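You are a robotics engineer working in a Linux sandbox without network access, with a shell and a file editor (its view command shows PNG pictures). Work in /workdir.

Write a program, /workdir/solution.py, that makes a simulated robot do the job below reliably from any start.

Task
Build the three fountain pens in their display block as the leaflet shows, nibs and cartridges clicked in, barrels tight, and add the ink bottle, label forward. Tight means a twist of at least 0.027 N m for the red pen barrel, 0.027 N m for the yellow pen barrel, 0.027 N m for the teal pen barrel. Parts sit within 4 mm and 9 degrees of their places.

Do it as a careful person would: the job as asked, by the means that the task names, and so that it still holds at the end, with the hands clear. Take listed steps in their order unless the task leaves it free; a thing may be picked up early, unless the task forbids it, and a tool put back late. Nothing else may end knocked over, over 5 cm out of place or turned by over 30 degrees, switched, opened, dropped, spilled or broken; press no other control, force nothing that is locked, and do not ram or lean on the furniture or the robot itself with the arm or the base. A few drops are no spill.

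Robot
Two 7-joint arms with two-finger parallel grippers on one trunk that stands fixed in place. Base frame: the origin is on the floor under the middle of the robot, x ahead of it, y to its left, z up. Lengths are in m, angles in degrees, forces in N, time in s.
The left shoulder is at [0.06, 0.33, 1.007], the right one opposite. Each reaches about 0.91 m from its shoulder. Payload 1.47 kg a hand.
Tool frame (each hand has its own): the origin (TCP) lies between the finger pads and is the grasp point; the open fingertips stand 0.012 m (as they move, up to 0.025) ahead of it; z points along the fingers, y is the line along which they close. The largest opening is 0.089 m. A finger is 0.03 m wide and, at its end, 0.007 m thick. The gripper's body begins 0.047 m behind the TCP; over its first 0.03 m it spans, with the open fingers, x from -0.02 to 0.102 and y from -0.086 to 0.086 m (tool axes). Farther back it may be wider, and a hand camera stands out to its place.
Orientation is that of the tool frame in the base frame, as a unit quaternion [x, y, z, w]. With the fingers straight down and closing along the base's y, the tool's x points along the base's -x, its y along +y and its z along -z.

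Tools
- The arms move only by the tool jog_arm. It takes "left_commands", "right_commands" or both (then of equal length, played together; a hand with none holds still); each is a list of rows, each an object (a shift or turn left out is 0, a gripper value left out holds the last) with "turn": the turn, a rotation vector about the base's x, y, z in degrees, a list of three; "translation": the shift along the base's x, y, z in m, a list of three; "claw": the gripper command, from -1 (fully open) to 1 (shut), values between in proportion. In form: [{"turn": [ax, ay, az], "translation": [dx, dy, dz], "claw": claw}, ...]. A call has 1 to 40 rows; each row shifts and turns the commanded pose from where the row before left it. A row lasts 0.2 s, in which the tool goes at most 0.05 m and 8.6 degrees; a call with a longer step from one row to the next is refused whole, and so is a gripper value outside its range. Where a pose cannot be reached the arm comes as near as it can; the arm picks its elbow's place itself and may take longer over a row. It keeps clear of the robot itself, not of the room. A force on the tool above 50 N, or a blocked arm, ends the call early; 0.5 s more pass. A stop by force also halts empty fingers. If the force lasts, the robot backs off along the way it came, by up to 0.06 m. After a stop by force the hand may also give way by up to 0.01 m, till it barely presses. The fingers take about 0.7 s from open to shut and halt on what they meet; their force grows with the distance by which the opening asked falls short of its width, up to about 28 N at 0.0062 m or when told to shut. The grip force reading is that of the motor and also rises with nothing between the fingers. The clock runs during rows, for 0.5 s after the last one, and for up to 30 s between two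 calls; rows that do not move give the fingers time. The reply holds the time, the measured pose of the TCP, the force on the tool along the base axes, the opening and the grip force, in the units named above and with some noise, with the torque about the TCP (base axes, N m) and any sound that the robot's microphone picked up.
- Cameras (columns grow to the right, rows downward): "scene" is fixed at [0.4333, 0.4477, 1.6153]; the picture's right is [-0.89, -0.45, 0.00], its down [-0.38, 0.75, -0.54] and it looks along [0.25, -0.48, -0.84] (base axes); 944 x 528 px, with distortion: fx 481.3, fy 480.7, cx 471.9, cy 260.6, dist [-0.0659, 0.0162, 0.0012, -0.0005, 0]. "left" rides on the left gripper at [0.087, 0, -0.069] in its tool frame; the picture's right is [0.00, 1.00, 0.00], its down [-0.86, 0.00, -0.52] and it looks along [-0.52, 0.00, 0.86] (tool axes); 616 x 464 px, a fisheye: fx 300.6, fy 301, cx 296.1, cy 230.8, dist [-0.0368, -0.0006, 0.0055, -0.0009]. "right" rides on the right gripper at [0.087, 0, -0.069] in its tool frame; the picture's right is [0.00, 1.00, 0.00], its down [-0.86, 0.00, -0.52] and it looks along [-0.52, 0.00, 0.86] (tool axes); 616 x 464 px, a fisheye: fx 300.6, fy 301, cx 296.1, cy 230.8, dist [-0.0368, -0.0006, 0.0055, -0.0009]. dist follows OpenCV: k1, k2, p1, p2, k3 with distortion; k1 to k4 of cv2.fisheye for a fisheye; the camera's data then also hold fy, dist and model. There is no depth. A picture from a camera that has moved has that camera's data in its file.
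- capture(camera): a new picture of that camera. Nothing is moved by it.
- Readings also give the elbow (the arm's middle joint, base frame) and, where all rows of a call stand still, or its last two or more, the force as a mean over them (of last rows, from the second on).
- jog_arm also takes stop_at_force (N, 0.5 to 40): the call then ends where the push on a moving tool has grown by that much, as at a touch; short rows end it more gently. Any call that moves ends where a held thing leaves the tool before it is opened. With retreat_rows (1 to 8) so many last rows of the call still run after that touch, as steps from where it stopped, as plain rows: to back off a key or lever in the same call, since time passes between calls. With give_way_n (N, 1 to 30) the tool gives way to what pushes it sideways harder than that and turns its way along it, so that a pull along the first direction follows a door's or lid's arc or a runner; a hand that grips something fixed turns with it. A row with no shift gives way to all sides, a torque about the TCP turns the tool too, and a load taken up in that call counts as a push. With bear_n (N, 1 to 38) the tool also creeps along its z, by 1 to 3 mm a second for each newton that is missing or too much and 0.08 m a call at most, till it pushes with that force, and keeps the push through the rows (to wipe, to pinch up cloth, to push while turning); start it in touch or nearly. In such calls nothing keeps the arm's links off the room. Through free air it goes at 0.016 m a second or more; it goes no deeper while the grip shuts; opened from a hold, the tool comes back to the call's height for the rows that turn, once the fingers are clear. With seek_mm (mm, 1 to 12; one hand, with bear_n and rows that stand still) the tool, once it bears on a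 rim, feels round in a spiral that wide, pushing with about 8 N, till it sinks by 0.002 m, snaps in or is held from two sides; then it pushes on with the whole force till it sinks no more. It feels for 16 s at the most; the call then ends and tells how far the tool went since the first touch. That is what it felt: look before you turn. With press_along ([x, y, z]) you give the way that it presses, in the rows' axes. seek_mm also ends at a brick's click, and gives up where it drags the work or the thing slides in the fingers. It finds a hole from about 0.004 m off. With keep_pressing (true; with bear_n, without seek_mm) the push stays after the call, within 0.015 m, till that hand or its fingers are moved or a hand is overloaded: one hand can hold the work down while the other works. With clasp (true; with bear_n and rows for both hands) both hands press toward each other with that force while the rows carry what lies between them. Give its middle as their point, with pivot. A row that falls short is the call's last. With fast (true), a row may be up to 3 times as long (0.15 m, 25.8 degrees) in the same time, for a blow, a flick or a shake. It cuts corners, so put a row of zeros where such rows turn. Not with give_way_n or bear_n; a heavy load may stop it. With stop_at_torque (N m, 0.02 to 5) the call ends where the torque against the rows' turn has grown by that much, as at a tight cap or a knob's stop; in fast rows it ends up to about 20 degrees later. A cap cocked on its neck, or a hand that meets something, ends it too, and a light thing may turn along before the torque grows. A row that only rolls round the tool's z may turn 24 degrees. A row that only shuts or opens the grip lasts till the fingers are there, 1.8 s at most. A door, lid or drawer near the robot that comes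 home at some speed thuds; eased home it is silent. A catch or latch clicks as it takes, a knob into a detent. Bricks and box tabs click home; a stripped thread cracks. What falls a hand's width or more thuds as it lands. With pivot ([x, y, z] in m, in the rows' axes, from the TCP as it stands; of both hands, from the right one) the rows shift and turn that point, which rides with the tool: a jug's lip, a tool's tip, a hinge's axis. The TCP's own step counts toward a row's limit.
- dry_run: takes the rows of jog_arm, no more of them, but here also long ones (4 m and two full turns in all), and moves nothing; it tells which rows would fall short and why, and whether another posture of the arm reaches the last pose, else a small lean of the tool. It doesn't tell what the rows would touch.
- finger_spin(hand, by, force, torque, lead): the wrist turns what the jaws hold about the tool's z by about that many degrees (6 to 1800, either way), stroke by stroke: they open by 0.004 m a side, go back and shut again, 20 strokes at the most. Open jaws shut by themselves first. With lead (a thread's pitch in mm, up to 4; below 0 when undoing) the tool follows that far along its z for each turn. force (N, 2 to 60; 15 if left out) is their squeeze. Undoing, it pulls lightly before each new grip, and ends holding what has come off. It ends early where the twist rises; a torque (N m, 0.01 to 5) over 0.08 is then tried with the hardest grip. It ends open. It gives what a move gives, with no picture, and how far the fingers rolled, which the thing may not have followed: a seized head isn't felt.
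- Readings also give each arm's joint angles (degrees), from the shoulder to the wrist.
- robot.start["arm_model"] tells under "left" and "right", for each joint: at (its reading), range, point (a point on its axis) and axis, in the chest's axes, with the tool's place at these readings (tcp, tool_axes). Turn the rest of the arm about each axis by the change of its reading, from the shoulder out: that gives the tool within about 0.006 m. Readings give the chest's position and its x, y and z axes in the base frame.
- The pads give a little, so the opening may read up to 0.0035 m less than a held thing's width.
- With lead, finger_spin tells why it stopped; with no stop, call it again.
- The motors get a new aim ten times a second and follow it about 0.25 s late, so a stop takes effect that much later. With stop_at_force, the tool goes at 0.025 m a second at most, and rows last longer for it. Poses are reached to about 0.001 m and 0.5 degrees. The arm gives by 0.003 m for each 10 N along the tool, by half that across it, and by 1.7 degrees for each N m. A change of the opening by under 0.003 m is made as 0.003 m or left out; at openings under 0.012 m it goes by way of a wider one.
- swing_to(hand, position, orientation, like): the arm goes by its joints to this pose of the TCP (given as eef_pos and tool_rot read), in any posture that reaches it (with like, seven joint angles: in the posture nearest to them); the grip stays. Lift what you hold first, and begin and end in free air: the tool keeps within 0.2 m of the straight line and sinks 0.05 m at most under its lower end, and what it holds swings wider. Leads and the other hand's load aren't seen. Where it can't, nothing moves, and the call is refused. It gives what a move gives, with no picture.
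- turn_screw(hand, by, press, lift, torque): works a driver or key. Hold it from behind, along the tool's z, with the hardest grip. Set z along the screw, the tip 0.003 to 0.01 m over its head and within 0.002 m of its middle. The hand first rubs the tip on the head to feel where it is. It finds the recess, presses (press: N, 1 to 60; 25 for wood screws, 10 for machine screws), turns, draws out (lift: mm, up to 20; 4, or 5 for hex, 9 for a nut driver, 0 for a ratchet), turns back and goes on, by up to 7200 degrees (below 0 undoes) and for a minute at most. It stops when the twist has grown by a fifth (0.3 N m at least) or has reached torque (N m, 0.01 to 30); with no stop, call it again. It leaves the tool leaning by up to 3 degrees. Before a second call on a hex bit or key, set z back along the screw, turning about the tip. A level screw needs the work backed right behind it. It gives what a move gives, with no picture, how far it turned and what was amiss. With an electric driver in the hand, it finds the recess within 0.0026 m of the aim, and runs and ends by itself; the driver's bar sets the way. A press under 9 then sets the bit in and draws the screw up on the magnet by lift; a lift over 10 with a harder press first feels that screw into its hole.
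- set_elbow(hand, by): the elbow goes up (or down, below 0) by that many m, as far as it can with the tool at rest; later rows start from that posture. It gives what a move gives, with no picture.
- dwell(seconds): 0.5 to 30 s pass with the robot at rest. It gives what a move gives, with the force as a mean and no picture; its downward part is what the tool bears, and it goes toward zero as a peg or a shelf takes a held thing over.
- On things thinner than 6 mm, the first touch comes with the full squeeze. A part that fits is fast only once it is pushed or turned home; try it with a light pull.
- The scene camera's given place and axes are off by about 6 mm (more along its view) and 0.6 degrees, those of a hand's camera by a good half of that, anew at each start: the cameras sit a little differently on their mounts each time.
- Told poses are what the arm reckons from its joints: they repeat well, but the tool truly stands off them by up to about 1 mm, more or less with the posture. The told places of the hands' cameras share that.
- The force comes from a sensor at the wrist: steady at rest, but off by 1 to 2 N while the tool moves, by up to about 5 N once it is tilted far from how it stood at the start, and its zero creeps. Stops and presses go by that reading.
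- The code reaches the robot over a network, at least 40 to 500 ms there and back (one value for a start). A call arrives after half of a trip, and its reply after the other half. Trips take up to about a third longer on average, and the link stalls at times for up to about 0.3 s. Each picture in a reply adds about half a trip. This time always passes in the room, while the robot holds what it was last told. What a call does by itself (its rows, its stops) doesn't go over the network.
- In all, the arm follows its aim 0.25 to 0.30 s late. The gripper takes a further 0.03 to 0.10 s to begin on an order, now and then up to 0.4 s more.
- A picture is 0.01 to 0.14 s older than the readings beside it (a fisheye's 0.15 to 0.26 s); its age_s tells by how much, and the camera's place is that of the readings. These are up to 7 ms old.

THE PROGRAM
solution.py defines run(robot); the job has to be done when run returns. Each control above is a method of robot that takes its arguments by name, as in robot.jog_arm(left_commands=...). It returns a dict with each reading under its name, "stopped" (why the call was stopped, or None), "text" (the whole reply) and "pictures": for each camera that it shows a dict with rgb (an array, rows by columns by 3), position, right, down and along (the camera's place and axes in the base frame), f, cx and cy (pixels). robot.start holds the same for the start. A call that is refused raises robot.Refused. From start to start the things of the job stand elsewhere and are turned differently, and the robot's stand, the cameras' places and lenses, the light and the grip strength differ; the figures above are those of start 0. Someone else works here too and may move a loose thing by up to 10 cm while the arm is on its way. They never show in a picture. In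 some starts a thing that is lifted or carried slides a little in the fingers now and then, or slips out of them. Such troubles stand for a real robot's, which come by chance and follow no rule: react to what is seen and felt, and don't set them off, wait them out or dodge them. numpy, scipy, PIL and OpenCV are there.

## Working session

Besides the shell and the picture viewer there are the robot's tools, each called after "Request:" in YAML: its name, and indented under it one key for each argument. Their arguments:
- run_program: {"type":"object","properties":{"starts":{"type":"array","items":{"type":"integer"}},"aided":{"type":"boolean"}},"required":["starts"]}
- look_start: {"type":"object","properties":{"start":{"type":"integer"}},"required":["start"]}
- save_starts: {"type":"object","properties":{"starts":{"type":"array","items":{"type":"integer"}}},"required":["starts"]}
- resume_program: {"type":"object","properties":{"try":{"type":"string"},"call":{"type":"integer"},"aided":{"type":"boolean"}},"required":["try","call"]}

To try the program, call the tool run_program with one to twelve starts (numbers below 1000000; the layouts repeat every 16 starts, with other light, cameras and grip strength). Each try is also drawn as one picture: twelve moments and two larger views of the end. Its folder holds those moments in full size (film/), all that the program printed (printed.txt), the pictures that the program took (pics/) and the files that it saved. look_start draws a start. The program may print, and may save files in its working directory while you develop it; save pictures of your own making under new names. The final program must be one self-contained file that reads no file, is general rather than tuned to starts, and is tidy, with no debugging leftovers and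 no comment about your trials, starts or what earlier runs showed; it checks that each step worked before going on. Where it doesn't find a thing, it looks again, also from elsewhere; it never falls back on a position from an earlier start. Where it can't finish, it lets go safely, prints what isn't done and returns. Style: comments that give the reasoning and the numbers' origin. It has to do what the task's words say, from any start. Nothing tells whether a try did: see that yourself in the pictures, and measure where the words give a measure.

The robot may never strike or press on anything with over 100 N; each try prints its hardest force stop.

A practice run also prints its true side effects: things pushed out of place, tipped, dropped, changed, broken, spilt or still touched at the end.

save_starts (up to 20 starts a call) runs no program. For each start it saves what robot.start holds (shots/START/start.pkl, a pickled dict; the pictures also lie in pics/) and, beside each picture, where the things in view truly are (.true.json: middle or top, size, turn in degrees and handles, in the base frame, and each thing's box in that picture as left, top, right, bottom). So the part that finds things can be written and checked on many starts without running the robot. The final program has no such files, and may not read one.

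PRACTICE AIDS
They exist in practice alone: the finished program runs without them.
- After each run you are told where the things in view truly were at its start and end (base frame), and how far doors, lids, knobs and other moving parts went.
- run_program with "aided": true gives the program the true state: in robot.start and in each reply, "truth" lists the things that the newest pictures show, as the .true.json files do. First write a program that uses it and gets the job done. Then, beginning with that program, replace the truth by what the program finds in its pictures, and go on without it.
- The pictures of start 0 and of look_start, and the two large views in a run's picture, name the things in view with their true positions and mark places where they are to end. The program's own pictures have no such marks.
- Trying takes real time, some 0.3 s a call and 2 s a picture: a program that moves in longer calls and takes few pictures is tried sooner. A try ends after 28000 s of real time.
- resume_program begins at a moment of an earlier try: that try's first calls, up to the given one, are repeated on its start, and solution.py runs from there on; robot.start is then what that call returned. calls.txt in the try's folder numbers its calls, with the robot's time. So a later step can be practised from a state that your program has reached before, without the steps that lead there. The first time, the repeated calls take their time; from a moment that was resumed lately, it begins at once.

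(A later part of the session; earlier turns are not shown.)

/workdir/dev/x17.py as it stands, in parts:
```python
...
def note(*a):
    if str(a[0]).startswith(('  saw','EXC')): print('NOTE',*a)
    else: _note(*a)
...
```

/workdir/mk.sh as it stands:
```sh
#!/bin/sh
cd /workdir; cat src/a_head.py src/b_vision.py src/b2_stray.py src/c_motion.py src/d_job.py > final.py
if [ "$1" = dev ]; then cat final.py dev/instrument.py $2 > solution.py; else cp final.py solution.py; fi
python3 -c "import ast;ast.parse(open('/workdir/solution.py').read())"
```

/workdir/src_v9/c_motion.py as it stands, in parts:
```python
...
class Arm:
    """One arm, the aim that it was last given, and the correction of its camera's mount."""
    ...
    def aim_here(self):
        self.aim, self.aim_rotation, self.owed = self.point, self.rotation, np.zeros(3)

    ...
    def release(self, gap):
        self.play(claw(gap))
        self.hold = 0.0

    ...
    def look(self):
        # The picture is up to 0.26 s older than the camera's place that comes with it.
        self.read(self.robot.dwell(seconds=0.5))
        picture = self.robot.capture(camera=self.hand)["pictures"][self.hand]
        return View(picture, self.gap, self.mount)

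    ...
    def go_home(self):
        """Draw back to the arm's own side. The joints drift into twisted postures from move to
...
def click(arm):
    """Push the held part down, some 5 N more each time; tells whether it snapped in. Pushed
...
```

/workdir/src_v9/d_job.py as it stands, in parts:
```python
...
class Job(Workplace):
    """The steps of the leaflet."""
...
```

Request:
run_program:
  starts: [121,122,123,124,125,126,127,128,129,130,131,132]

```text
start 121: the program ran to its end; ended at 1084 s after 505 calls; force stops 0; side effects: none; picture: runs/062_start121/film.png
truly, at the start (base frame, m): pen display block middle [0.723, 0.003, 0.756], turned -78.0 degrees; red pen cap middle [0.71, 0.291, 0.775], turned -104.0 degrees; yellow pen cap middle [0.695, 0.233, 0.775], turned -104.0 degrees; teal pen cap middle [0.724, 0.35, 0.775], turned -104.0 degrees; square ink bottle middle [0.562, -0.156, 0.77], turned -38.0 degrees; red nib unit middle [0.636, 0.248, 0.785], turned -104.0 degrees; red ink cartridge middle [0.675, -0.321, 0.769], turned -88.0 degrees; red pen barrel middle [0.733, -0.259, 0.785], turned -88.0 degrees; yellow nib unit middle [0.664, 0.364, 0.785], turned -104.0 degrees; yellow ink cartridge middle [0.673, -0.261, 0.769], turned -88.0 degrees; yellow pen barrel middle [0.735, -0.319, 0.785], turned -88.0 degrees; teal nib unit middle [0.65, 0.306, 0.785], turned -104.0 degrees; teal ink cartridge middle [0.671, -0.201, 0.769], turned -88.0 degrees; teal pen barrel middle [0.731, -0.199, 0.785], turned -88.0 degrees; pen parts rack middle [0.703, -0.26, 0.75], turned -88.0 degrees
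truly, at the end (base frame, m): pen display block middle [0.723, 0.003, 0.756], turned -78.0 degrees; red pen cap middle [0.701, 0.09, 0.781], turned -76.0 degrees; yellow pen cap middle [0.715, 0.032, 0.781], turned -77.0 degrees; teal pen cap middle [0.727, -0.027, 0.781], turned -80.0 degrees; square ink bottle middle [0.742, -0.081, 0.78], turned -78.0 degrees; red nib unit middle [0.703, 0.091, 0.808], turned -75.0 degrees; red pen barrel middle [0.703, 0.091, 0.858], turned -58.0 degrees; yellow nib unit middle [0.716, 0.033, 0.808], turned -74.0 degrees; yellow pen barrel middle [0.716, 0.033, 0.858], turned -56.0 degrees; teal nib unit middle [0.728, -0.027, 0.808], turned -81.0 degrees; teal ink cartridge middle [0.728, -0.027, 0.836], turned -79.0 degrees; teal pen barrel middle [0.728, -0.027, 0.858], turned -78.0 degrees; pen parts rack middle [0.682, 0.299, 0.765], turned -104.0 degrees; pen parts rack middle [0.703, -0.261, 0.75], turned -88.0 degrees
Done.

start 122: the program ran to its end; ended at 1027 s after 492 calls; force stops 0; side effects: none; picture: runs/062_start122/film.png
truly, at the start (base frame, m): pen display block middle [0.696, -0.012, 0.756], turned -97.0 degrees; red pen cap middle [0.646, 0.237, 0.775], turned -87.0 degrees; yellow pen cap middle [0.649, 0.177, 0.775], turned -87.0 degrees; teal pen cap middle [0.642, 0.296, 0.775], turned -87.0 degrees; square ink bottle middle [0.55, -0.202, 0.77], turned -77.0 degrees; red nib unit middle [0.588, 0.173, 0.785], turned -87.0 degrees; red ink cartridge middle [0.706, -0.311, 0.769], turned -105.0 degrees; red pen barrel middle [0.779, -0.269, 0.785], turned -105.0 degrees; yellow nib unit middle [0.58, 0.293, 0.785], turned -87.0 degrees; yellow ink cartridge middle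 [0.721, -0.254, 0.769], turned -105.0 degrees; yellow pen barrel middle [0.764, -0.327, 0.785], turned -105.0 degrees; teal nib unit middle [0.584, 0.233, 0.785], turned -87.0 degrees; teal ink cartridge middle [0.737, -0.196, 0.769], turned -105.0 degrees; teal pen barrel middle [0.795, -0.211, 0.785], turned -105.0 degrees; pen parts rack middle [0.617, 0.235, 0.765], turned -87.0 degrees; pen parts rack middle [0.75, -0.261, 0.75], turned -105.0 degrees
truly, at the end (base frame, m): pen display block middle [0.696, -0.012, 0.756], turned -97.0 degrees; red pen cap middle [0.704, 0.078, 0.781], turned -96.0 degrees; yellow pen cap middle [0.697, 0.018, 0.781], turned -92.0 degrees; teal pen cap middle [0.691, -0.042, 0.781], turned -99.0 degrees; square ink bottle middle [0.687, -0.097, 0.78], turned -97.0 degrees; red nib unit middle [0.705, 0.078, 0.808], turned -96.0 degrees; red pen barrel middle [0.705, 0.078, 0.858], turned -76.0 degrees; yellow nib unit middle [0.699, 0.018, 0.808], turned -91.0 degrees; yellow pen barrel middle [0.699, 0.018, 0.858], turned -70.0 degrees; teal nib unit middle [0.693, -0.042, 0.808], turned -99.0 degrees; teal ink cartridge middle [0.693, -0.042, 0.836], turned -93.0 degrees; teal pen barrel middle [0.693, -0.042, 0.858], turned -91.0 degrees; pen parts rack middle [0.617, 0.235, 0.765], turned -87.0 degrees; pen parts rack middle [0.75, -0.262, 0.75], turned -105.0 degrees
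Done.

start 123: the program ran to its end; ended at 964 s after 499 calls; force stops 0; side effects: none; picture: runs/062_start123/film.png
truly, at the start (base frame, m): pen display block middle [0.749, -0.017, 0.756], turned -93.0 degrees; red pen cap middle [0.742, 0.247, 0.775], turned -74.0 degrees; yellow pen cap middle [0.759, 0.189, 0.775], turned -74.0 degrees; teal pen cap middle [0.725, 0.304, 0.775], turned -74.0 degrees; square ink bottle middle [0.572, -0.232, 0.77], turned -86.0 degrees; red nib unit middle [0.7, 0.172, 0.785], turned -74.0 degrees; red ink cartridge middle [0.675, -0.335, 0.769], turned -96.0 degrees; red pen barrel middle [0.741, -0.282, 0.785], turned -96.0 degrees; yellow nib unit middle [0.666, 0.287, 0.785], turned -74.0 degrees; yellow ink cartridge middle [0.681, -0.275, 0.769], turned -96.0 degrees; yellow pen barrel middle [0.734, -0.342, 0.785], turned -96.0 degrees; teal nib unit middle [0.683, 0.229, 0.785], turned -74.0 degrees; teal ink cartridge middle [0.688, -0.216, 0.769], turned -96.0 degrees; teal pen barrel middle [0.747, -0.222, 0.785], turned -96.0 degrees; pen parts rack middle [0.714, 0.238, 0.765], turned -74.0 degrees
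truly, at the end (base frame, m): pen display block middle [0.749, -0.017, 0.756], turned -93.0 degrees; red pen cap middle [0.752, 0.073, 0.781], turned -92.0 degrees; yellow pen cap middle [0.749, 0.013, 0.781], turned -92.0 degrees; teal pen cap middle [0.746, -0.047, 0.781], turned -95.0 degrees; square ink bottle middle [0.745, -0.102, 0.78], turned -93.0 degrees; red nib unit middle [0.753, 0.073, 0.808], turned -93.0 degrees; red pen barrel middle [0.753, 0.073, 0.858], turned -69.0 degrees; yellow nib unit middle [0.751, 0.013, 0.808], turned -92.0 degrees; yellow pen barrel middle [0.751, 0.013, 0.858], turned -67.0 degrees; teal nib unit middle [0.748, -0.047, 0.808], turned -94.0 degrees; teal ink cartridge middle [0.748, -0.047, 0.836], turned -85.0 degrees; teal pen barrel middle [0.748, -0.047, 0.858], turned -84.0 degrees; pen parts rack middle [0.714, 0.236, 0.765], turned -74.0 degrees; pen parts rack middle [0.711, -0.279, 0.75], turned -96.0 degrees
Done.

start 124: the program ran to its end; ended at 3329 s after 1573 calls; force stops 0; side effects: wj pen red nib on the floor; picture: runs/062_start124/film.png
truly, at the start (base frame, m): pen display block middle [0.699, -0.006, 0.756], turned -64.0 degrees; red pen cap middle [0.765, 0.284, 0.775], turned -89.0 degrees; yellow pen cap middle [0.765, 0.224, 0.775], turned -89.0 degrees; teal pen cap middle [0.764, 0.344, 0.775], turned -89.0 degrees; square ink bottle middle [0.574, -0.195, 0.77], turned -64.0 degrees; red nib unit middle [0.704, 0.223, 0.785], turned -89.0 degrees; red ink cartridge middle [0.664, -0.343, 0.769], turned -103.0 degrees; red pen barrel middle [0.736, -0.298, 0.785], turned -103.0 degrees; yellow nib unit middle [0.702, 0.343, 0.785], turned -89.0 degrees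; yellow ink cartridge middle [0.677, -0.285, 0.769], turned -103.0 degrees; yellow pen barrel middle [0.722, -0.357, 0.785], turned -103.0 degrees; teal nib unit middle [0.703, 0.283, 0.785], turned -89.0 degrees; teal ink cartridge middle [0.691, -0.226, 0.769], turned -103.0 degrees; teal pen barrel middle [0.749, -0.24, 0.785], turned -103.0 degrees; pen parts rack middle [0.706, -0.292, 0.75], turned -103.0 degrees; pack of birthday cards middle [0.7, -0.736, 0.95], turned -180.0 degrees
truly, at the end (base frame, m): pen display block middle [0.699, -0.006, 0.756], turned -64.0 degrees; red pen cap middle [0.67, 0.071, 0.791], turned -78.0 degrees; yellow pen cap middle [0.685, 0.02, 0.781], turned -66.0 degrees; teal pen cap middle [0.711, -0.034, 0.781], turned -63.0 degrees; square ink bottle middle [0.737, -0.083, 0.78], turned -64.0 degrees; red ink cartridge middle [0.664, -0.343, 0.769], turned -103.0 degrees; red pen barrel middle [0.736, -0.298, 0.785], turned -103.0 degrees; yellow nib unit middle [0.686, 0.02, 0.808], turned -65.0 degrees; yellow pen barrel middle [0.686, 0.02, 0.858], turned -72.0 degrees; teal nib unit middle [0.712, -0.033, 0.808], turned -68.0 degrees; teal ink cartridge middle [0.712, -0.034, 0.836], turned -86.0 degrees; teal pen barrel middle [0.712, -0.034, 0.858], turned -86.0 degrees; pen parts rack middle [0.706, -0.292, 0.75], turned -103.0 degrees; pen parts rack middle [0.734, 0.283, 0.765], turned -90.0 degrees
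red cap: stopped in row 7 (left hand): the held thing left the tool; the commanded pose is now the measured one
red cap: stopped in row 19 (left hand): the held thing left the tool; the commanded pose is now the measured one
red cap: it slipped from the fingers
red nib: there is nothing under it
red nib: there is nothing under it
red nib: there is nothing under it
red nib: it slipped from the fingers
red nib: stopped in row 21 (left hand): the held thing left the tool; the commanded pose is now the measured one
red nib: there is nothing under it
red nib: there is nothing under it
red nib: it slipped from the fingers
Not done: red nib, red cartridge, red barrel

start 125: the program ran to its end; ended at 1009 s after 520 calls; force stops 0; side effects: none; picture: runs/062_start125/film.png
truly, at the start (base frame, m): pen display block middle [0.711, -0.015, 0.756], turned -85.0 degrees; red pen cap middle [0.709, 0.289, 0.775], turned -61.0 degrees; yellow pen cap middle [0.738, 0.237, 0.775], turned -61.0 degrees; teal pen cap middle [0.68, 0.341, 0.775], turned -61.0 degrees; square ink bottle middle [0.586, -0.099, 0.77], turned -78.0 degrees; red nib unit middle [0.684, 0.206, 0.785], turned -61.0 degrees; red ink cartridge middle [0.701, -0.328, 0.769], turned -80.0 degrees; red pen barrel middle [0.75, -0.259, 0.785], turned -80.0 degrees; yellow nib unit middle [0.626, 0.311, 0.785], turned -61.0 degrees; yellow ink cartridge middle [0.69, -0.269, 0.769], turned -80.0 degrees; yellow pen barrel middle [0.76, -0.318, 0.785], turned -80.0 degrees; teal nib unit middle [0.655, 0.259, 0.785], turned -61.0 degrees; teal ink cartridge middle [0.68, -0.21, 0.769], turned -80.0 degrees; teal pen barrel middle [0.739, -0.2, 0.785], turned -80.0 degrees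; pen parts rack middle [0.72, -0.264, 0.75], turned -80.0 degrees
truly, at the end (base frame, m): pen display block middle [0.711, -0.015, 0.756], turned -85.0 degrees; red pen cap middle [0.701, 0.074, 0.781], turned -87.0 degrees; yellow pen cap middle [0.706, 0.015, 0.781], turned -86.0 degrees; teal pen cap middle [0.711, -0.045, 0.781], turned -86.0 degrees; square ink bottle middle [0.718, -0.099, 0.78], turned -85.0 degrees; red nib unit middle [0.702, 0.074, 0.808], turned -86.0 degrees; red pen barrel middle [0.702, 0.074, 0.858], turned -50.0 degrees; yellow nib unit middle [0.707, 0.015, 0.808], turned -87.0 degrees; yellow pen barrel middle [0.707, 0.015, 0.858], turned -54.0 degrees; teal nib unit middle [0.712, -0.045, 0.808], turned -88.0 degrees; teal ink cartridge middle [0.712, -0.045, 0.836], turned -70.0 degrees; teal pen barrel middle [0.712, -0.045, 0.858], turned -70.0 degrees; pen parts rack middle [0.684, 0.275, 0.765], turned -61.0 degrees; pen parts rack middle [0.72, -0.264, 0.75], turned -80.0 degrees
Done.

start 126: the program ran to its end; ended at 1121 s after 502 calls; force stops 0; side effects: none; picture: runs/062_start126/film.png
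truly, at the start (base frame, m): pen display block middle [0.773, 0.016, 0.756], turned -113.0 degrees; red pen cap middle [0.628, 0.145, 0.775], turned -100.0 degrees; yellow pen cap middle [0.617, 0.086, 0.775], turned -100.0 degrees; teal pen cap middle [0.638, 0.204, 0.775], turned -100.0 degrees; square ink bottle middle [0.548, -0.064, 0.77], turned -80.0 degrees; red nib unit middle [0.557, 0.097, 0.785], turned -100.0 degrees; red ink cartridge middle [0.689, -0.288, 0.769], turned -109.0 degrees; red pen barrel middle [0.765, -0.25, 0.785], turned -109.0 degrees; yellow nib unit middle [0.578, 0.215, 0.785], turned -100.0 degrees; yellow ink cartridge middle [0.708, -0.231, 0.769], turned -109.0 degrees; yellow pen barrel middle [0.746, -0.307, 0.785], turned -109.0 degrees; teal nib unit middle [0.567, 0.156, 0.785], turned -100.0 degrees; teal ink cartridge middle [0.727, -0.174, 0.769], turned -109.0 degrees; teal pen barrel middle [0.784, -0.193, 0.785], turned -109.0 degrees; pen parts rack middle [0.736, -0.241, 0.75], turned -109.0 degrees; pen parts rack middle [0.6, 0.15, 0.765], turned -100.0 degrees
truly, at the end (base frame, m): pen display block middle [0.773, 0.016, 0.756], turned -113.0 degrees; red pen cap middle [0.807, 0.099, 0.781], turned -113.0 degrees; yellow pen cap middle [0.782, 0.045, 0.781], turned -114.0 degrees; teal pen cap middle [0.76, -0.011, 0.781], turned -116.0 degrees; square ink bottle middle [0.74, -0.062, 0.78], turned -113.0 degrees; red pen barrel middle [0.808, 0.099, 0.858], turned -84.0 degrees; yellow nib unit middle [0.784, 0.044, 0.808], turned -113.0 degrees; yellow pen barrel middle [0.784, 0.044, 0.858], turned -82.0 degrees; teal nib unit middle [0.761, -0.011, 0.808], turned -117.0 degrees; teal ink cartridge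 middle [0.761, -0.011, 0.836], turned -101.0 degrees; teal pen barrel middle [0.761, -0.012, 0.858], turned -98.0 degrees; pen parts rack middle [0.6, 0.15, 0.765], turned -100.0 degrees; pen parts rack middle [0.736, -0.241, 0.75], turned -108.0 degrees
Done.

start 127: the program ran to its end; ended at 1032 s after 519 calls; force stops 0; side effects: none; picture: runs/062_start127/film.png
truly, at the start (base frame, m): pen display block middle [0.762, -0.009, 0.756], turned -65.0 degrees; red pen cap middle [0.622, 0.197, 0.775], turned -94.0 degrees; yellow pen cap middle [0.618, 0.137, 0.775], turned -94.0 degrees; teal pen cap middle [0.627, 0.256, 0.775], turned -94.0 degrees; square ink bottle middle [0.586, -0.255, 0.77], turned -70.0 degrees; red nib unit middle [0.556, 0.142, 0.785], turned -94.0 degrees; red ink cartridge middle [0.668, -0.308, 0.769], turned -110.0 degrees; red pen barrel middle [0.745, -0.273, 0.785], turned -110.0 degrees; yellow nib unit middle [0.566, 0.261, 0.785], turned -94.0 degrees; yellow ink cartridge middle [0.689, -0.252, 0.769], turned -110.0 degrees; yellow pen barrel middle [0.724, -0.329, 0.785], turned -110.0 degrees; teal nib unit middle [0.561, 0.201, 0.785], turned -94.0 degrees; teal ink cartridge middle [0.71, -0.195, 0.769], turned -110.0 degrees; teal pen barrel middle [0.766, -0.216, 0.785], turned -110.0 degrees; pen parts rack middle [0.594, 0.199, 0.765], turned -94.0 degrees; pen parts rack middle [0.717, -0.262, 0.75], turned -110.0 degrees
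truly, at the end (base frame, m): pen display block middle [0.762, -0.009, 0.756], turned -65.0 degrees; red pen cap middle [0.722, 0.072, 0.781], turned -64.0 degrees; yellow pen cap middle [0.748, 0.018, 0.781], turned -62.0 degrees; teal pen cap middle [0.773, -0.037, 0.781], turned -65.0 degrees; square ink bottle middle [0.8, -0.086, 0.78], turned -64.0 degrees; red nib unit middle [0.723, 0.072, 0.808], turned -64.0 degrees; red pen barrel middle [0.723, 0.072, 0.858], turned -81.0 degrees; yellow nib unit middle [0.749, 0.018, 0.808], turned -64.0 degrees; yellow pen barrel middle [0.749, 0.018, 0.858], turned -81.0 degrees; teal nib unit middle [0.774, -0.036, 0.808], turned -68.0 degrees; teal ink cartridge middle [0.774, -0.036, 0.836], turned -99.0 degrees; teal pen barrel middle [0.774, -0.036, 0.858], turned -96.0 degrees; pen parts rack middle [0.593, 0.198, 0.765], turned -94.0 degrees; pen parts rack middle [0.717, -0.263, 0.75], turned -110.0 degrees
Done.

start 128: the program ran to its end; ended at 1261 s after 519 calls; force stops 0; side effects: none; picture: runs/062_start128/film.png
truly, at the start (base frame, m): pen display block middle [0.775, 0.008, 0.756], turned -94.0 degrees; red pen cap middle [0.712, 0.273, 0.775], turned -105.0 degrees; yellow pen cap middle [0.697, 0.215, 0.775], turned -105.0 degrees; teal pen cap middle [0.727, 0.331, 0.775], turned -105.0 degrees; square ink bottle middle [0.578, -0.17, 0.77], turned -58.0 degrees; red nib unit middle [0.637, 0.231, 0.785], turned -105.0 degrees; red ink cartridge middle [0.705, -0.338, 0.769], turned -84.0 degrees; red pen barrel middle [0.758, -0.272, 0.785], turned -84.0 degrees; yellow nib unit middle [0.668, 0.347, 0.785], turned -105.0 degrees; yellow ink cartridge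 middle [0.699, -0.278, 0.769], turned -84.0 degrees; yellow pen barrel middle [0.765, -0.331, 0.785], turned -84.0 degrees; teal nib unit middle [0.652, 0.289, 0.785], turned -105.0 degrees; teal ink cartridge middle [0.692, -0.219, 0.769], turned -84.0 degrees; teal pen barrel middle [0.752, -0.212, 0.785], turned -84.0 degrees; pack of birthday cards middle [0.566, -0.87, 0.95], turned -90.0 degrees; pen parts rack middle [0.684, 0.281, 0.765], turned -105.0 degrees
truly, at the end (base frame, m): pen display block middle [0.775, 0.008, 0.756], turned -94.0 degrees; red pen cap middle [0.778, 0.098, 0.781], turned -94.0 degrees; yellow pen cap middle [0.775, 0.038, 0.781], turned -93.0 degrees; teal pen cap middle [0.772, -0.022, 0.781], turned -96.0 degrees; square ink bottle middle [0.77, -0.077, 0.78], turned -94.0 degrees; red nib unit middle [0.779, 0.098, 0.808], turned -94.0 degrees; red pen barrel middle [0.779, 0.098, 0.858], turned -59.0 degrees; yellow nib unit middle [0.776, 0.038, 0.808], turned -94.0 degrees; yellow pen barrel middle [0.776, 0.038, 0.858], turned -55.0 degrees; teal nib unit middle [0.773, -0.022, 0.808], turned -95.0 degrees; teal ink cartridge middle [0.773, -0.022, 0.836], turned -71.0 degrees; teal pen barrel middle [0.773, -0.022, 0.858], turned -82.0 degrees; pen parts rack middle [0.684, 0.281, 0.765], turned -105.0 degrees; pen parts rack middle [0.729, -0.275, 0.75], turned -84.0 degrees
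Done.

start 129: the program ran to its end; ended at 7317 s after 3594 calls; force stops 0; side effects: none; picture: runs/062_start129/film.png
truly, at the start (base frame, m): pen display block middle [0.791, -0.009, 0.756], turned -78.0 degrees; red pen cap middle [0.643, 0.234, 0.775], turned -103.0 degrees; yellow pen cap middle [0.63, 0.176, 0.775], turned -103.0 degrees; teal pen cap middle [0.657, 0.292, 0.775], turned -103.0 degrees; square ink bottle middle [0.607, -0.105, 0.77], turned -72.0 degrees; red nib unit middle [0.57, 0.19, 0.785], turned -103.0 degrees; red ink cartridge middle [0.671, -0.316, 0.769], turned -85.0 degrees; red pen barrel middle [0.725, -0.251, 0.785], turned -85.0 degrees; yellow nib unit middle [0.597, 0.306, 0.785], turned -103.0 degrees; yellow ink cartridge middle [0.666, -0.256, 0.769], turned -85.0 degrees; yellow pen barrel middle [0.731, -0.311, 0.785], turned -85.0 degrees; teal nib unit middle [0.583, 0.248, 0.785], turned -103.0 degrees; teal ink cartridge middle [0.661, -0.196, 0.769], turned -85.0 degrees; teal pen barrel middle [0.72, -0.191, 0.785], turned -85.0 degrees; pen parts rack middle [0.615, 0.241, 0.765], turned -103.0 degrees
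truly, at the end (base frame, m): pen display block middle [0.791, -0.009, 0.756], turned -78.0 degrees; red pen cap middle [0.529, -0.219, 0.748], turned 3.0 degrees; yellow pen cap middle [0.783, 0.02, 0.781], turned -76.0 degrees; teal pen cap middle [0.795, -0.039, 0.781], turned -80.0 degrees; square ink bottle middle [0.809, -0.093, 0.78], turned -79.0 degrees; red nib unit middle [0.532, -0.245, 0.749], turned 3.0 degrees; red ink cartridge middle [0.533, -0.273, 0.748], turned 4.0 degrees; red pen barrel middle [0.725, -0.251, 0.785], turned -85.0 degrees; yellow nib unit middle [0.784, 0.02, 0.808], turned -79.0 degrees; yellow pen barrel middle [0.784, 0.02, 0.858], turned -59.0 degrees; teal nib unit middle [0.796, -0.039, 0.808], turned -82.0 degrees; teal ink cartridge middle [0.796, -0.039, 0.836], turned -81.0 degrees; teal pen barrel middle [0.796, -0.039, 0.858], turned -80.0 degrees; pen parts rack middle [0.615, 0.24, 0.765], turned -103.0 degrees; pen parts rack middle [0.696, -0.254, 0.75], turned -85.0 degrees
red cartridge: there is nothing under it
red cartridge: stopped in row 12 (right hand): the held thing left the tool; the commanded pose is now the measured one
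red cartridge: stopped in row 12 (right hand): the held thing left the tool; the commanded pose is now the measured one
red cartridge: it does not stay where it is put
red cartridge: stopped in row 12 (right hand): the held thing left the tool; the commanded pose is now the measured one
red cartridge: it was not between the fingers
red cartridge: it was not between the fingers
red cartridge: it was not between the fingers
ink bottle: two looks at the ink bottle do not agree
ink bottle: two looks at the ink bottle do not agree
ink bottle: two looks at the ink bottle do not agree
ink bottle: two looks at the ink bottle do not agree
Not done: red cartridge, red barrel

start 130: the program ran to its end; ended at 1154 s after 515 calls; force stops 0; side effects: none; picture: runs/062_start130/film.png
truly, at the start (base frame, m): pen display block middle [0.689, -0.001, 0.756], turned -69.0 degrees; red pen cap middle [0.737, 0.28, 0.775], turned -98.0 degrees; yellow pen cap middle [0.729, 0.22, 0.775], turned -98.0 degrees; teal pen cap middle [0.745, 0.339, 0.775], turned -98.0 degrees; square ink bottle middle [0.581, -0.23, 0.77], turned -47.0 degrees; red nib unit middle [0.668, 0.229, 0.785], turned -98.0 degrees; red ink cartridge middle [0.704, -0.331, 0.769], turned -114.0 degrees; red pen barrel middle [0.784, -0.301, 0.785], turned -114.0 degrees; yellow nib unit middle [0.684, 0.348, 0.785], turned -98.0 degrees; yellow ink cartridge middle [0.729, -0.276, 0.769], turned -114.0 degrees; yellow pen barrel middle [0.759, -0.356, 0.785], turned -114.0 degrees; teal nib unit middle [0.676, 0.288, 0.785], turned -98.0 degrees; teal ink cartridge middle [0.753, -0.222, 0.769], turned -114.0 degrees; teal pen barrel middle [0.808, -0.246, 0.785], turned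 -114.0 degrees; pack of birthday cards middle [0.566, -0.87, 0.95], turned -90.0 degrees; pack of birthday cards middle [0.7, -0.737, 1.197], turned 180.0 degrees
truly, at the end (base frame, m): pen display block middle [0.689, -0.001, 0.756], turned -69.0 degrees; red pen cap middle [0.656, 0.082, 0.781], turned -68.0 degrees; yellow pen cap middle [0.677, 0.026, 0.781], turned -69.0 degrees; teal pen cap middle [0.699, -0.03, 0.781], turned -67.0 degrees; square ink bottle middle [0.721, -0.081, 0.78], turned -69.0 degrees; red nib unit middle [0.657, 0.083, 0.808], turned -69.0 degrees; red pen barrel middle [0.657, 0.083, 0.858], turned -82.0 degrees; yellow nib unit middle [0.678, 0.027, 0.808], turned -69.0 degrees; yellow pen barrel middle [0.678, 0.026, 0.858], turned -81.0 degrees; teal nib unit middle [0.7, -0.029, 0.808], turned -68.0 degrees; teal ink cartridge middle [0.7, -0.029, 0.836], turned -97.0 degrees; teal pen barrel middle [0.7, -0.029, 0.858], turned -93.0 degrees; pen parts rack middle [0.708, 0.284, 0.765], turned -98.0 degrees; pen parts rack middle [0.756, -0.29, 0.75], turned -114.0 degrees
Done.

start 131: the program ran to its end; ended at 1050 s after 521 calls; force stops 0; side effects: none; picture: runs/062_start131/film.png
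truly, at the start (base frame, m): pen display block middle [0.739, 0.003, 0.756], turned -63.0 degrees; red pen cap middle [0.726, 0.285, 0.775], turned -57.0 degrees; yellow pen cap middle [0.759, 0.235, 0.775], turned -57.0 degrees; teal pen cap middle [0.694, 0.335, 0.775], turned -57.0 degrees; square ink bottle middle [0.555, -0.118, 0.77], turned -89.0 degrees; red nib unit middle [0.707, 0.201, 0.785], turned -57.0 degrees; red ink cartridge middle [0.67, -0.33, 0.769], turned -120.0 degrees; red pen barrel middle [0.752, -0.308, 0.785], turned -120.0 degrees; yellow nib unit middle [0.642, 0.302, 0.785], turned -57.0 degrees; yellow ink cartridge middle [0.7, -0.278, 0.769], turned -120.0 degrees; yellow pen barrel middle [0.722, -0.36, 0.785], turned -120.0 degrees; teal nib unit middle [0.674, 0.252, 0.785], turned -57.0 degrees; teal ink cartridge middle [0.729, -0.226, 0.769], turned -120.0 degrees; teal pen barrel middle [0.781, -0.256, 0.785], turned -120.0 degrees; pack of birthday cards middle [0.566, -0.87, 0.95], turned -90.0 degrees; pack of birthday cards middle [0.7, -0.737, 0.95], turned 180.0 degrees
truly, at the end (base frame, m): pen display block middle [0.739, 0.003, 0.756], turned -63.0 degrees; red pen cap middle [0.696, 0.082, 0.781], turned -63.0 degrees; yellow pen cap middle [0.723, 0.029, 0.781], turned -64.0 degrees; teal pen cap middle [0.75, -0.025, 0.781], turned -62.0 degrees; square ink bottle middle [0.776, -0.073, 0.78], turned -64.0 degrees; red nib unit middle [0.698, 0.082, 0.808], turned -62.0 degrees; red pen barrel middle [0.698, 0.082, 0.858], turned -88.0 degrees; yellow nib unit middle [0.724, 0.029, 0.808], turned -63.0 degrees; yellow pen barrel middle [0.724, 0.029, 0.858], turned -88.0 degrees; teal nib unit middle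 [0.752, -0.025, 0.808], turned -61.0 degrees; teal ink cartridge middle [0.752, -0.025, 0.836], turned -102.0 degrees; teal pen barrel middle [0.752, -0.025, 0.858], turned -99.0 degrees; pen parts rack middle [0.702, 0.269, 0.765], turned -57.0 degrees; pen parts rack middle [0.726, -0.293, 0.75], turned -120.0 degrees
Done.

start 132: the program ran to its end; ended at 1044 s after 504 calls; force stops 0; side effects: none; picture: runs/062_start132/film.png
truly, at the start (base frame, m): pen display block middle [0.696, 0.024, 0.756], turned -96.0 degrees; red pen cap middle [0.705, 0.262, 0.775], turned -93.0 degrees; yellow pen cap middle [0.702, 0.202, 0.775], turned -93.0 degrees; teal pen cap middle [0.707, 0.322, 0.775], turned -93.0 degrees; square ink bottle middle [0.574, -0.187, 0.77], turned -55.0 degrees; red nib unit middle [0.64, 0.205, 0.785], turned -93.0 degrees; red ink cartridge middle [0.729, -0.305, 0.769], turned -99.0 degrees; red pen barrel middle [0.798, -0.255, 0.785], turned -99.0 degrees; yellow nib unit middle [0.646, 0.325, 0.785], turned -93.0 degrees; yellow ink cartridge middle [0.739, -0.245, 0.769], turned -99.0 degrees; yellow pen barrel middle [0.788, -0.314, 0.785], turned -99.0 degrees; teal nib unit middle [0.643, 0.265, 0.785], turned -93.0 degrees; teal ink cartridge middle [0.748, -0.186, 0.769], turned -99.0 degrees; teal pen barrel middle [0.807, -0.196, 0.785], turned -99.0 degrees
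truly, at the end (base frame, m): pen display block middle [0.696, 0.024, 0.756], turned -96.0 degrees; red pen cap middle [0.703, 0.114, 0.781], turned -97.0 degrees; yellow pen cap middle [0.697, 0.054, 0.781], turned -95.0 degrees; teal pen cap middle [0.691, -0.006, 0.781], turned -97.0 degrees; square ink bottle middle [0.686, -0.06, 0.78], turned -97.0 degrees; red nib unit middle [0.705, 0.114, 0.808], turned -97.0 degrees; red pen barrel middle [0.705, 0.114, 0.858], turned -72.0 degrees; yellow nib unit middle [0.698, 0.054, 0.808], turned -95.0 degrees; yellow pen barrel middle [0.698, 0.054, 0.858], turned -69.0 degrees; teal nib unit middle [0.692, -0.006, 0.808], turned -95.0 degrees; teal ink cartridge middle [0.692, -0.006, 0.836], turned -83.0 degrees; teal pen barrel middle [0.692, -0.006, 0.858], turned -82.0 degrees; pen parts rack middle [0.676, 0.263, 0.765], turned -93.0 degrees; pen parts rack middle [0.768, -0.25, 0.75], turned -99.0 degrees
Done.
```

```bash
cd /workdir; ls runs/062_start129 runs/062_start129/film; head -5 runs/062_start129/calls.txt; ls runs/062_start129/pics | grep png | sort -n | head -90 | tr '\n' ' '; grep capture runs/062_start129/calls.txt | head -70 | awk '{printf "%s:%s ", $1,$2}'
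```

```text
runs/062_start129:
calls.txt
film
film.png
pics
printed.txt
solution.py

runs/062_start129/film:
00_0s.png
01_104s.png
02_302s.png
03_724s.png
04_1116s.png
05_1701s.png
06_2740s.png
07_3375s.png
08_4145s.png
09_5093s.png
10_6258s.png
11_7317s.png
1 3.8 s swing_to
2 7.5 s swing_to
3 8.3 s jog_arm
4 9.7 s dwell
5 9.8 s capture
000_left.png 000_right.png 000_scene.png 006_left.png 009_left.png 013_left.png 016_left.png 022_left.png 025_left.png 029_left.png 035_right.png 038_right.png 042_right.png 045_right.png 049_right.png 053_right.png 057_right.png 065_left.png 074_left.png 084_right.png 089_right.png 094_right.png 099_right.png 105_left.png 114_left.png 123_left.png 128_left.png 133_left.png 137_left.png 143_left.png 151_left.png 160_left.png 165_left.png 169_left.png 174_left.png 180_left.png 188_left.png 203_left.png 210_left.png 225_left.png 232_left.png 246_right.png 254_right.png 290_left.png 293_right.png 296_right.png 299_right.png 302_left.png 307_left.png 311_left.png 315_left.png 320_left.png 324_left.png 328_left.png 333_left.png 337_right.png 341_right.png 346_right.png 350_right.png 354_left.png 359_left.png 363_left.png 367_left.png 371_left.png 376_left.png 380_left.png 384_left.png 388_left.png 393_left.png 397_left.png 401_left.png 405_right.png 410_right.png 414_right.png 418_right.png 422_left.png 427_left.png 431_left.png 435_left.png 439_right.png 443_right.png 448_right.png 452_right.png 456_left.png 461_left.png 465_left.png 469_left.png 473_left.png 477_left.png 482_left.png 5:9.8 8:12.2 11:17.0 14:20.8 18:26.6 21:29.7 24:35.2 29:45.0 32:47.4 35:52.0 38:55.9 41:59.0 44:62.1 47:66.1 53:79.8 60:90.8 68:108.7 72:116.8 76:125.0 80:133.4 85:151.0 92:161.5 100:179.0 104:187.4 108:196.4 112:204.7 117:220.9 124:231.8 132:250.3 136:258.1 140:267.4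 144:275.5 149:291.4 156:301.8 170:324.7 177:336.0 190:357.3 197:367.5 210:388.3 217:400.5 251:448.1 254:451.3 257:453.8 260:456.2 263:461.9 267:469.4 271:476.6 275:484.6 279:499.5 283:507.5 287:515.3 291:523.7 295:539.0 299:546.4 303:553.9 307:561.5 311:576.9 315:584.2 319:592.9 323:600.3 327:613.6 331:620.9 335:627.5 339:633.1 343:646.7 347:654.9 351:662.8 355:670.6 359:684.1 363:690.7 
```

View /workdir/runs/062_start129/film.png

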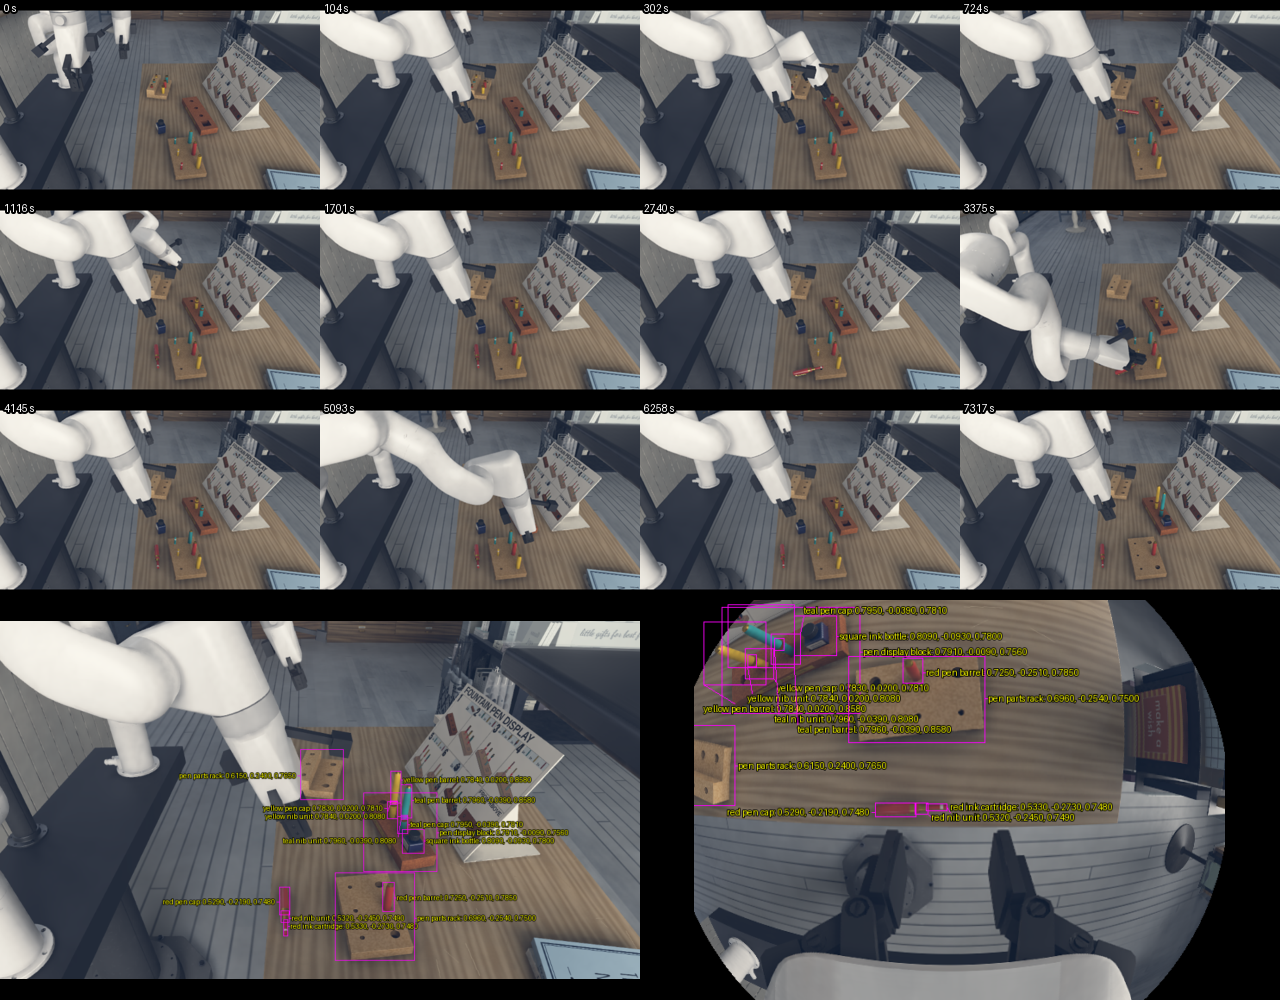

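```bash
cd /workdir && sed -n 205,252p runs/062_start129/calls.txt | awk '{printf "%s:%s:%s ", $1,$2,substr($4,1,3)}'; python3 - <<'EOF'
from PIL import Image,ImageDraw
ns=['254_right','290_left','299_right','302_left','307_left','311_left','315_left','320_left','324_left']
W=Image.new('RGB',(616*3,464*3))
for i,n in enumerate(ns):
    m=Image.open(f'runs/062_start129/pics/{n}.png').convert('RGB');ImageDraw.Draw(m).text((5,5),n,fill='yellow');W.paste(m,(616*(i%3),464*(i//3)))
W.save('/tmp/a.png')
EOF
```

```text
205:381.0:jog 206:382.8:swi 207:384.8:jog 208:387.1:jog 209:388.2:dwe 210:388.3:cap 211:390.6:jog 212:392.6:jog 213:393.9:jog 214:395.2:jog 215:399.2:jog 216:400.4:dwe 217:400.5:cap 218:402.2:jog 219:403.9:jog 220:405.1:jog 221:406.4:jog 222:407.6:jog 223:408.9:jog 224:410.2:jog 225:411.4:jog 226:412.7:jog 227:414.2:jog 228:415.6:jog 229:416.9:jog 230:418.1:jog 231:419.4:jog 232:420.6:jog 233:421.9:jog 234:423.6:jog 235:425.0:jog 236:426.3:jog 237:427.5:jog 238:428.8:jog 239:430.1:jog 240:431.3:jog 241:433.1:jog 242:435.1:jog 243:436.6:jog 244:437.8:jog 245:439.1:jog 246:440.4:jog 247:441.4:jog 248:445.9:jog 249:446.8:jog 250:447.9:dwe 251:448.1:cap 252:450.0:jog 
```

View /tmp/a.png

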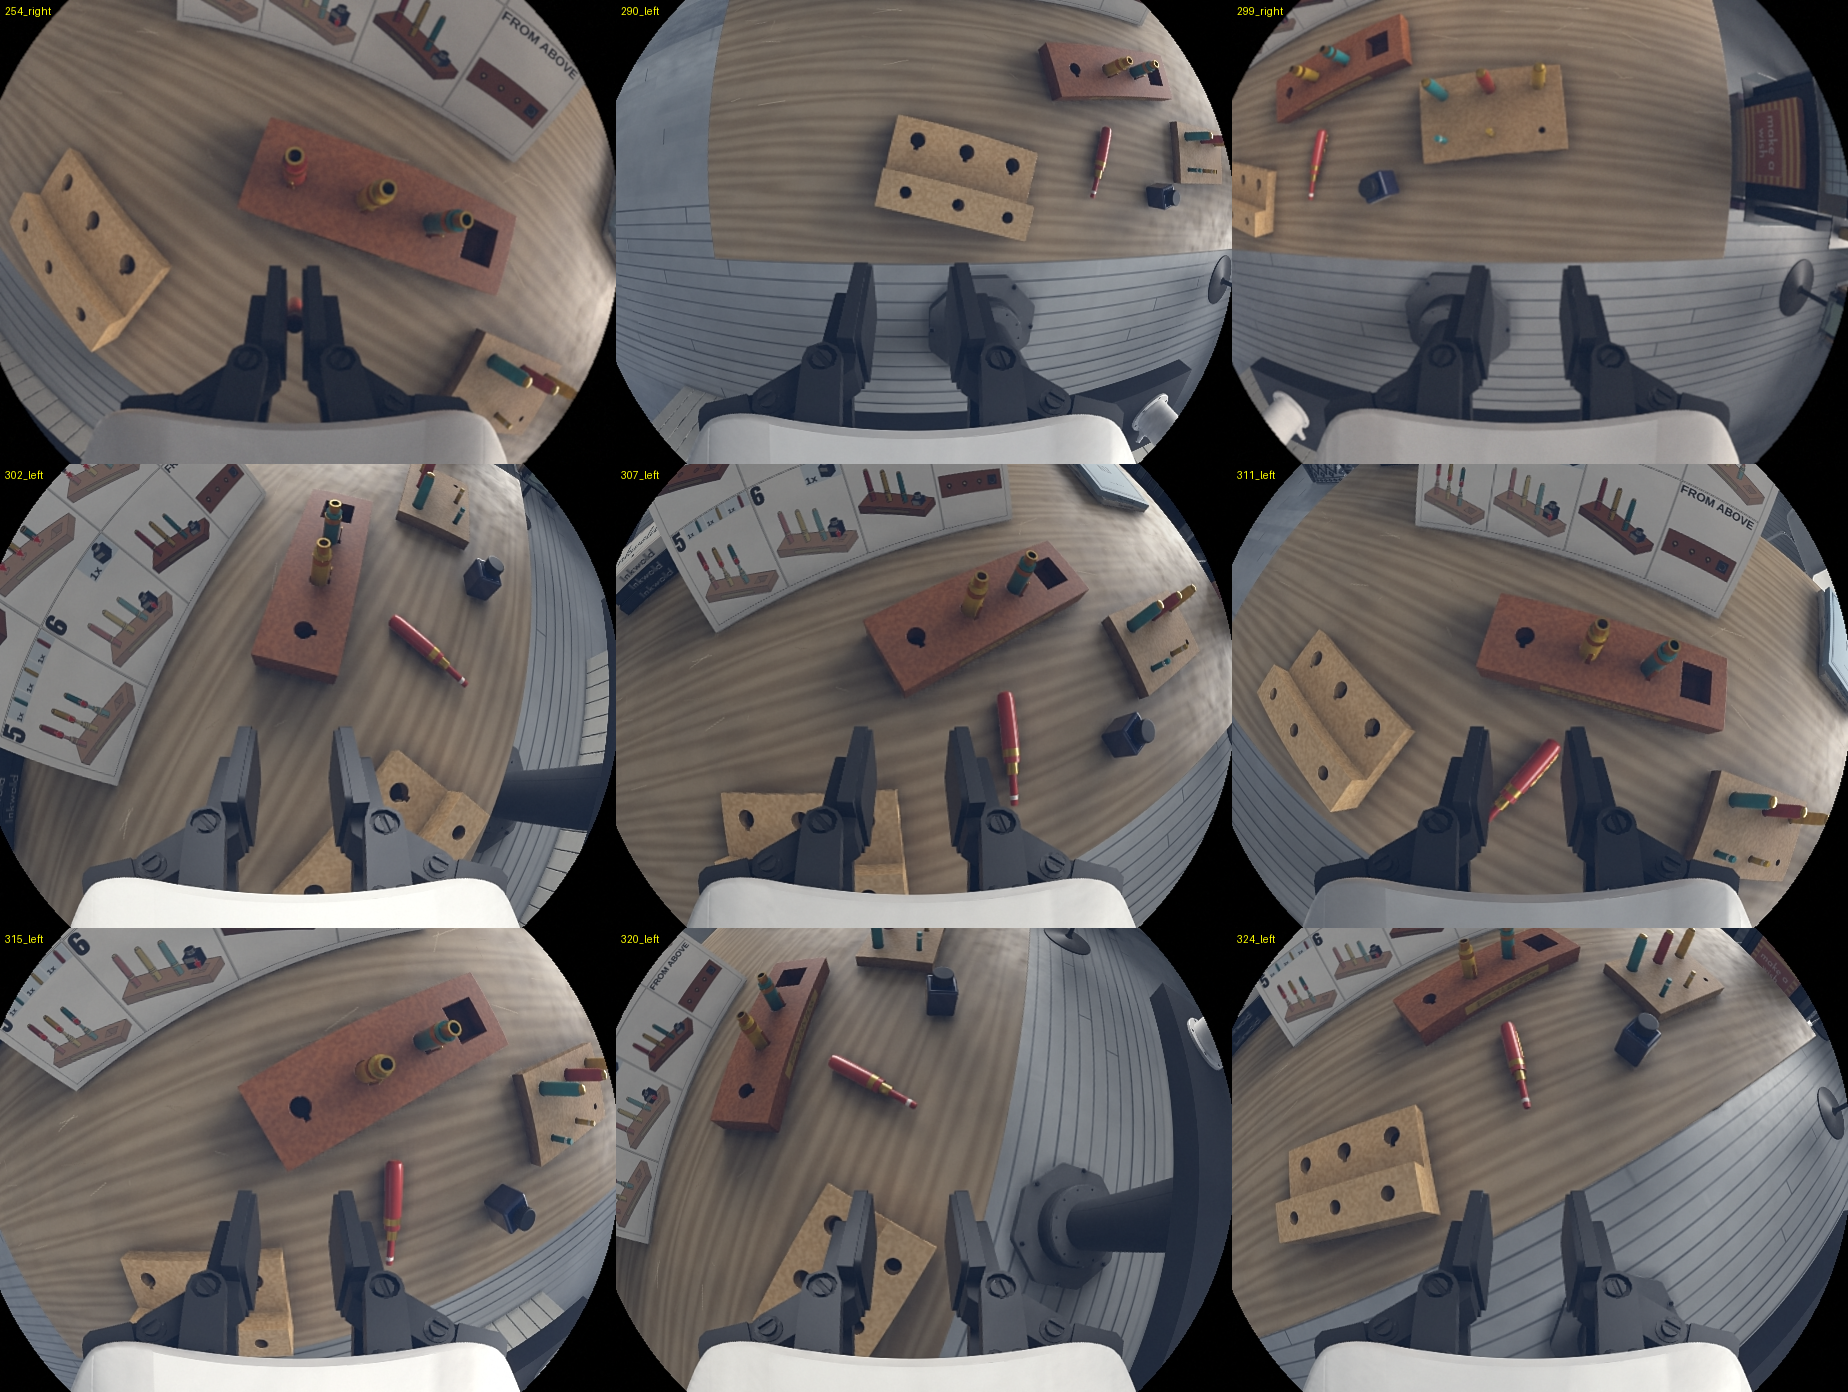

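```bash
cd /workdir && cat > dev/x18.py <<'EOF'

# ---- resume just after a cartridge's peck: click it with logging
def _run(robot):
    note('START',[l[:160] for l in robot.start['text'].split('\n') if not l.startswith(('left_','chest','left j','right j'))])
    job=Job(robot);arm=job.arm=job.right;arm.hold=0.028
    _pl=Arm.play
    def pl(s,rows,**k):
        r=_pl(s,rows,**k)
        note(len(rows),s.point.round(4),s.force,s.gap,s.squeeze,[l[:80] for l in r['text'].split('\n') if not l.startswith(('left_','right_','clock','chest','left j','right j','stops so far'))],[(n[4:7],TR[n]['centre'],TR[n].get('tilt')) for n in TR if n in('red pen cap','red ink cartridge')] if 0 else '')
        return r
    Arm.play=pl
    try: note(click(arm))
    except Unfinished: pass
    arm.aim_here();arm.release(0.03);arm.look();arm.go_home()
SHOW=60
EOF
./mk.sh dev dev/x18.py; cat runs/062_start124/printed.txt | head -3; grep -c . runs/062_start124/calls.txt; paste <(grep capture runs/062_start124/calls.txt | awk '{print $1":"$2}') <(ls runs/062_start124/pics | grep png | sort -n | tail -n +4) | sed -n 27,130p | sed 's/.png//;s/\t/=/;s/_left/L/;s/_right/R/' | tr '\n' ' '
```

```text
red cap: stopped in row 7 (left hand): the held thing left the tool; the commanded pose is now the measured one
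red cap: stopped in row 19 (left hand): the held thing left the tool; the commanded pose is now the measured one
red cap: it slipped from the fingers
1573
115:221.5=143L 120:240.4=149L 130:257.4=160L 133:260.5=164R 136:263.5=167R 139:266.5=170R 142:273.1=173L 146:281.4=178L 150:289.4=182L 154:296.8=187L 158:312.6=192L 162:320.9=196L 167:330.5=202L 171:338.6=206L 188:380.8=225L 191:383.9=228R 194:387.0=231R 197:390.0=234R 200:396.3=238L 204:404.1=242L 208:412.0=246L 212:419.6=251L 216:434.5=255L 220:442.5=260L 224:450.4=264L 228:457.8=268L 246:503.1=288L 250:510.9=292L 254:519.5=297L 258:526.9=301L 272:560.8=316L 275:563.9=319R 278:566.9=322R 281:569.9=325R 284:575.6=328L 288:583.4=333L 292:591.2=337L 296:598.5=341L 314:644.6=361L 318:652.6=365L 322:660.4=369L 326:667.7=373L 366:711.2=414L 408:782.7=458L 412:791.4=462L 416:801.1=467L 420:809.3=471L 425:827.4=476L 430:837.7=482L 464:896.6=517L 469:906.9=522L 488:942.6=542L 493:952.8=547L 500:964.5=554L 513:987.5=568L 520:999.0=575L 533:1021.4=588L 540:1032.7=596L 553:1055.7=609L 557:1060.5=613R 560:1063.5=616R 563:1066.6=619R 566:1072.3=622L 570:1080.6=626L 574:1090.1=631L 578:1098.0=635L 596:1145.1=653L 600:1152.7=658L 604:1160.4=662L 608:1167.3=666L 621:1200.5=679L 629:1216.9=688L 633:1224.7=692L 637:1232.1=696L 641:1239.3=700L 646:1255.6=705L 653:1266.9=712L 665:1288.0=725L 668:1291.1=728R 671:1294.1=731R 674:1297.2=734R 677:1303.2=737L 681:1311.6=741L 685:1320.8=745L 689:1328.8=749L 693:1345.1=754R 697:1353.5=758R 701:1364.1=762R 705:1373.5=766R 709:1389.7=770L 713:1397.7=774L 717:1406.1=778L 721:1413.5=782L 734:1445.9=796L 743:1463.3=805L 747:1470.9=809L 751:1478.5=813L 755:1485.9=817L 760:1502.5=823L 767:1513.7=830L 780:1535.5=843L 783:1539.4=846R 786:1542.4=849R 789:1545.4=852R 
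```

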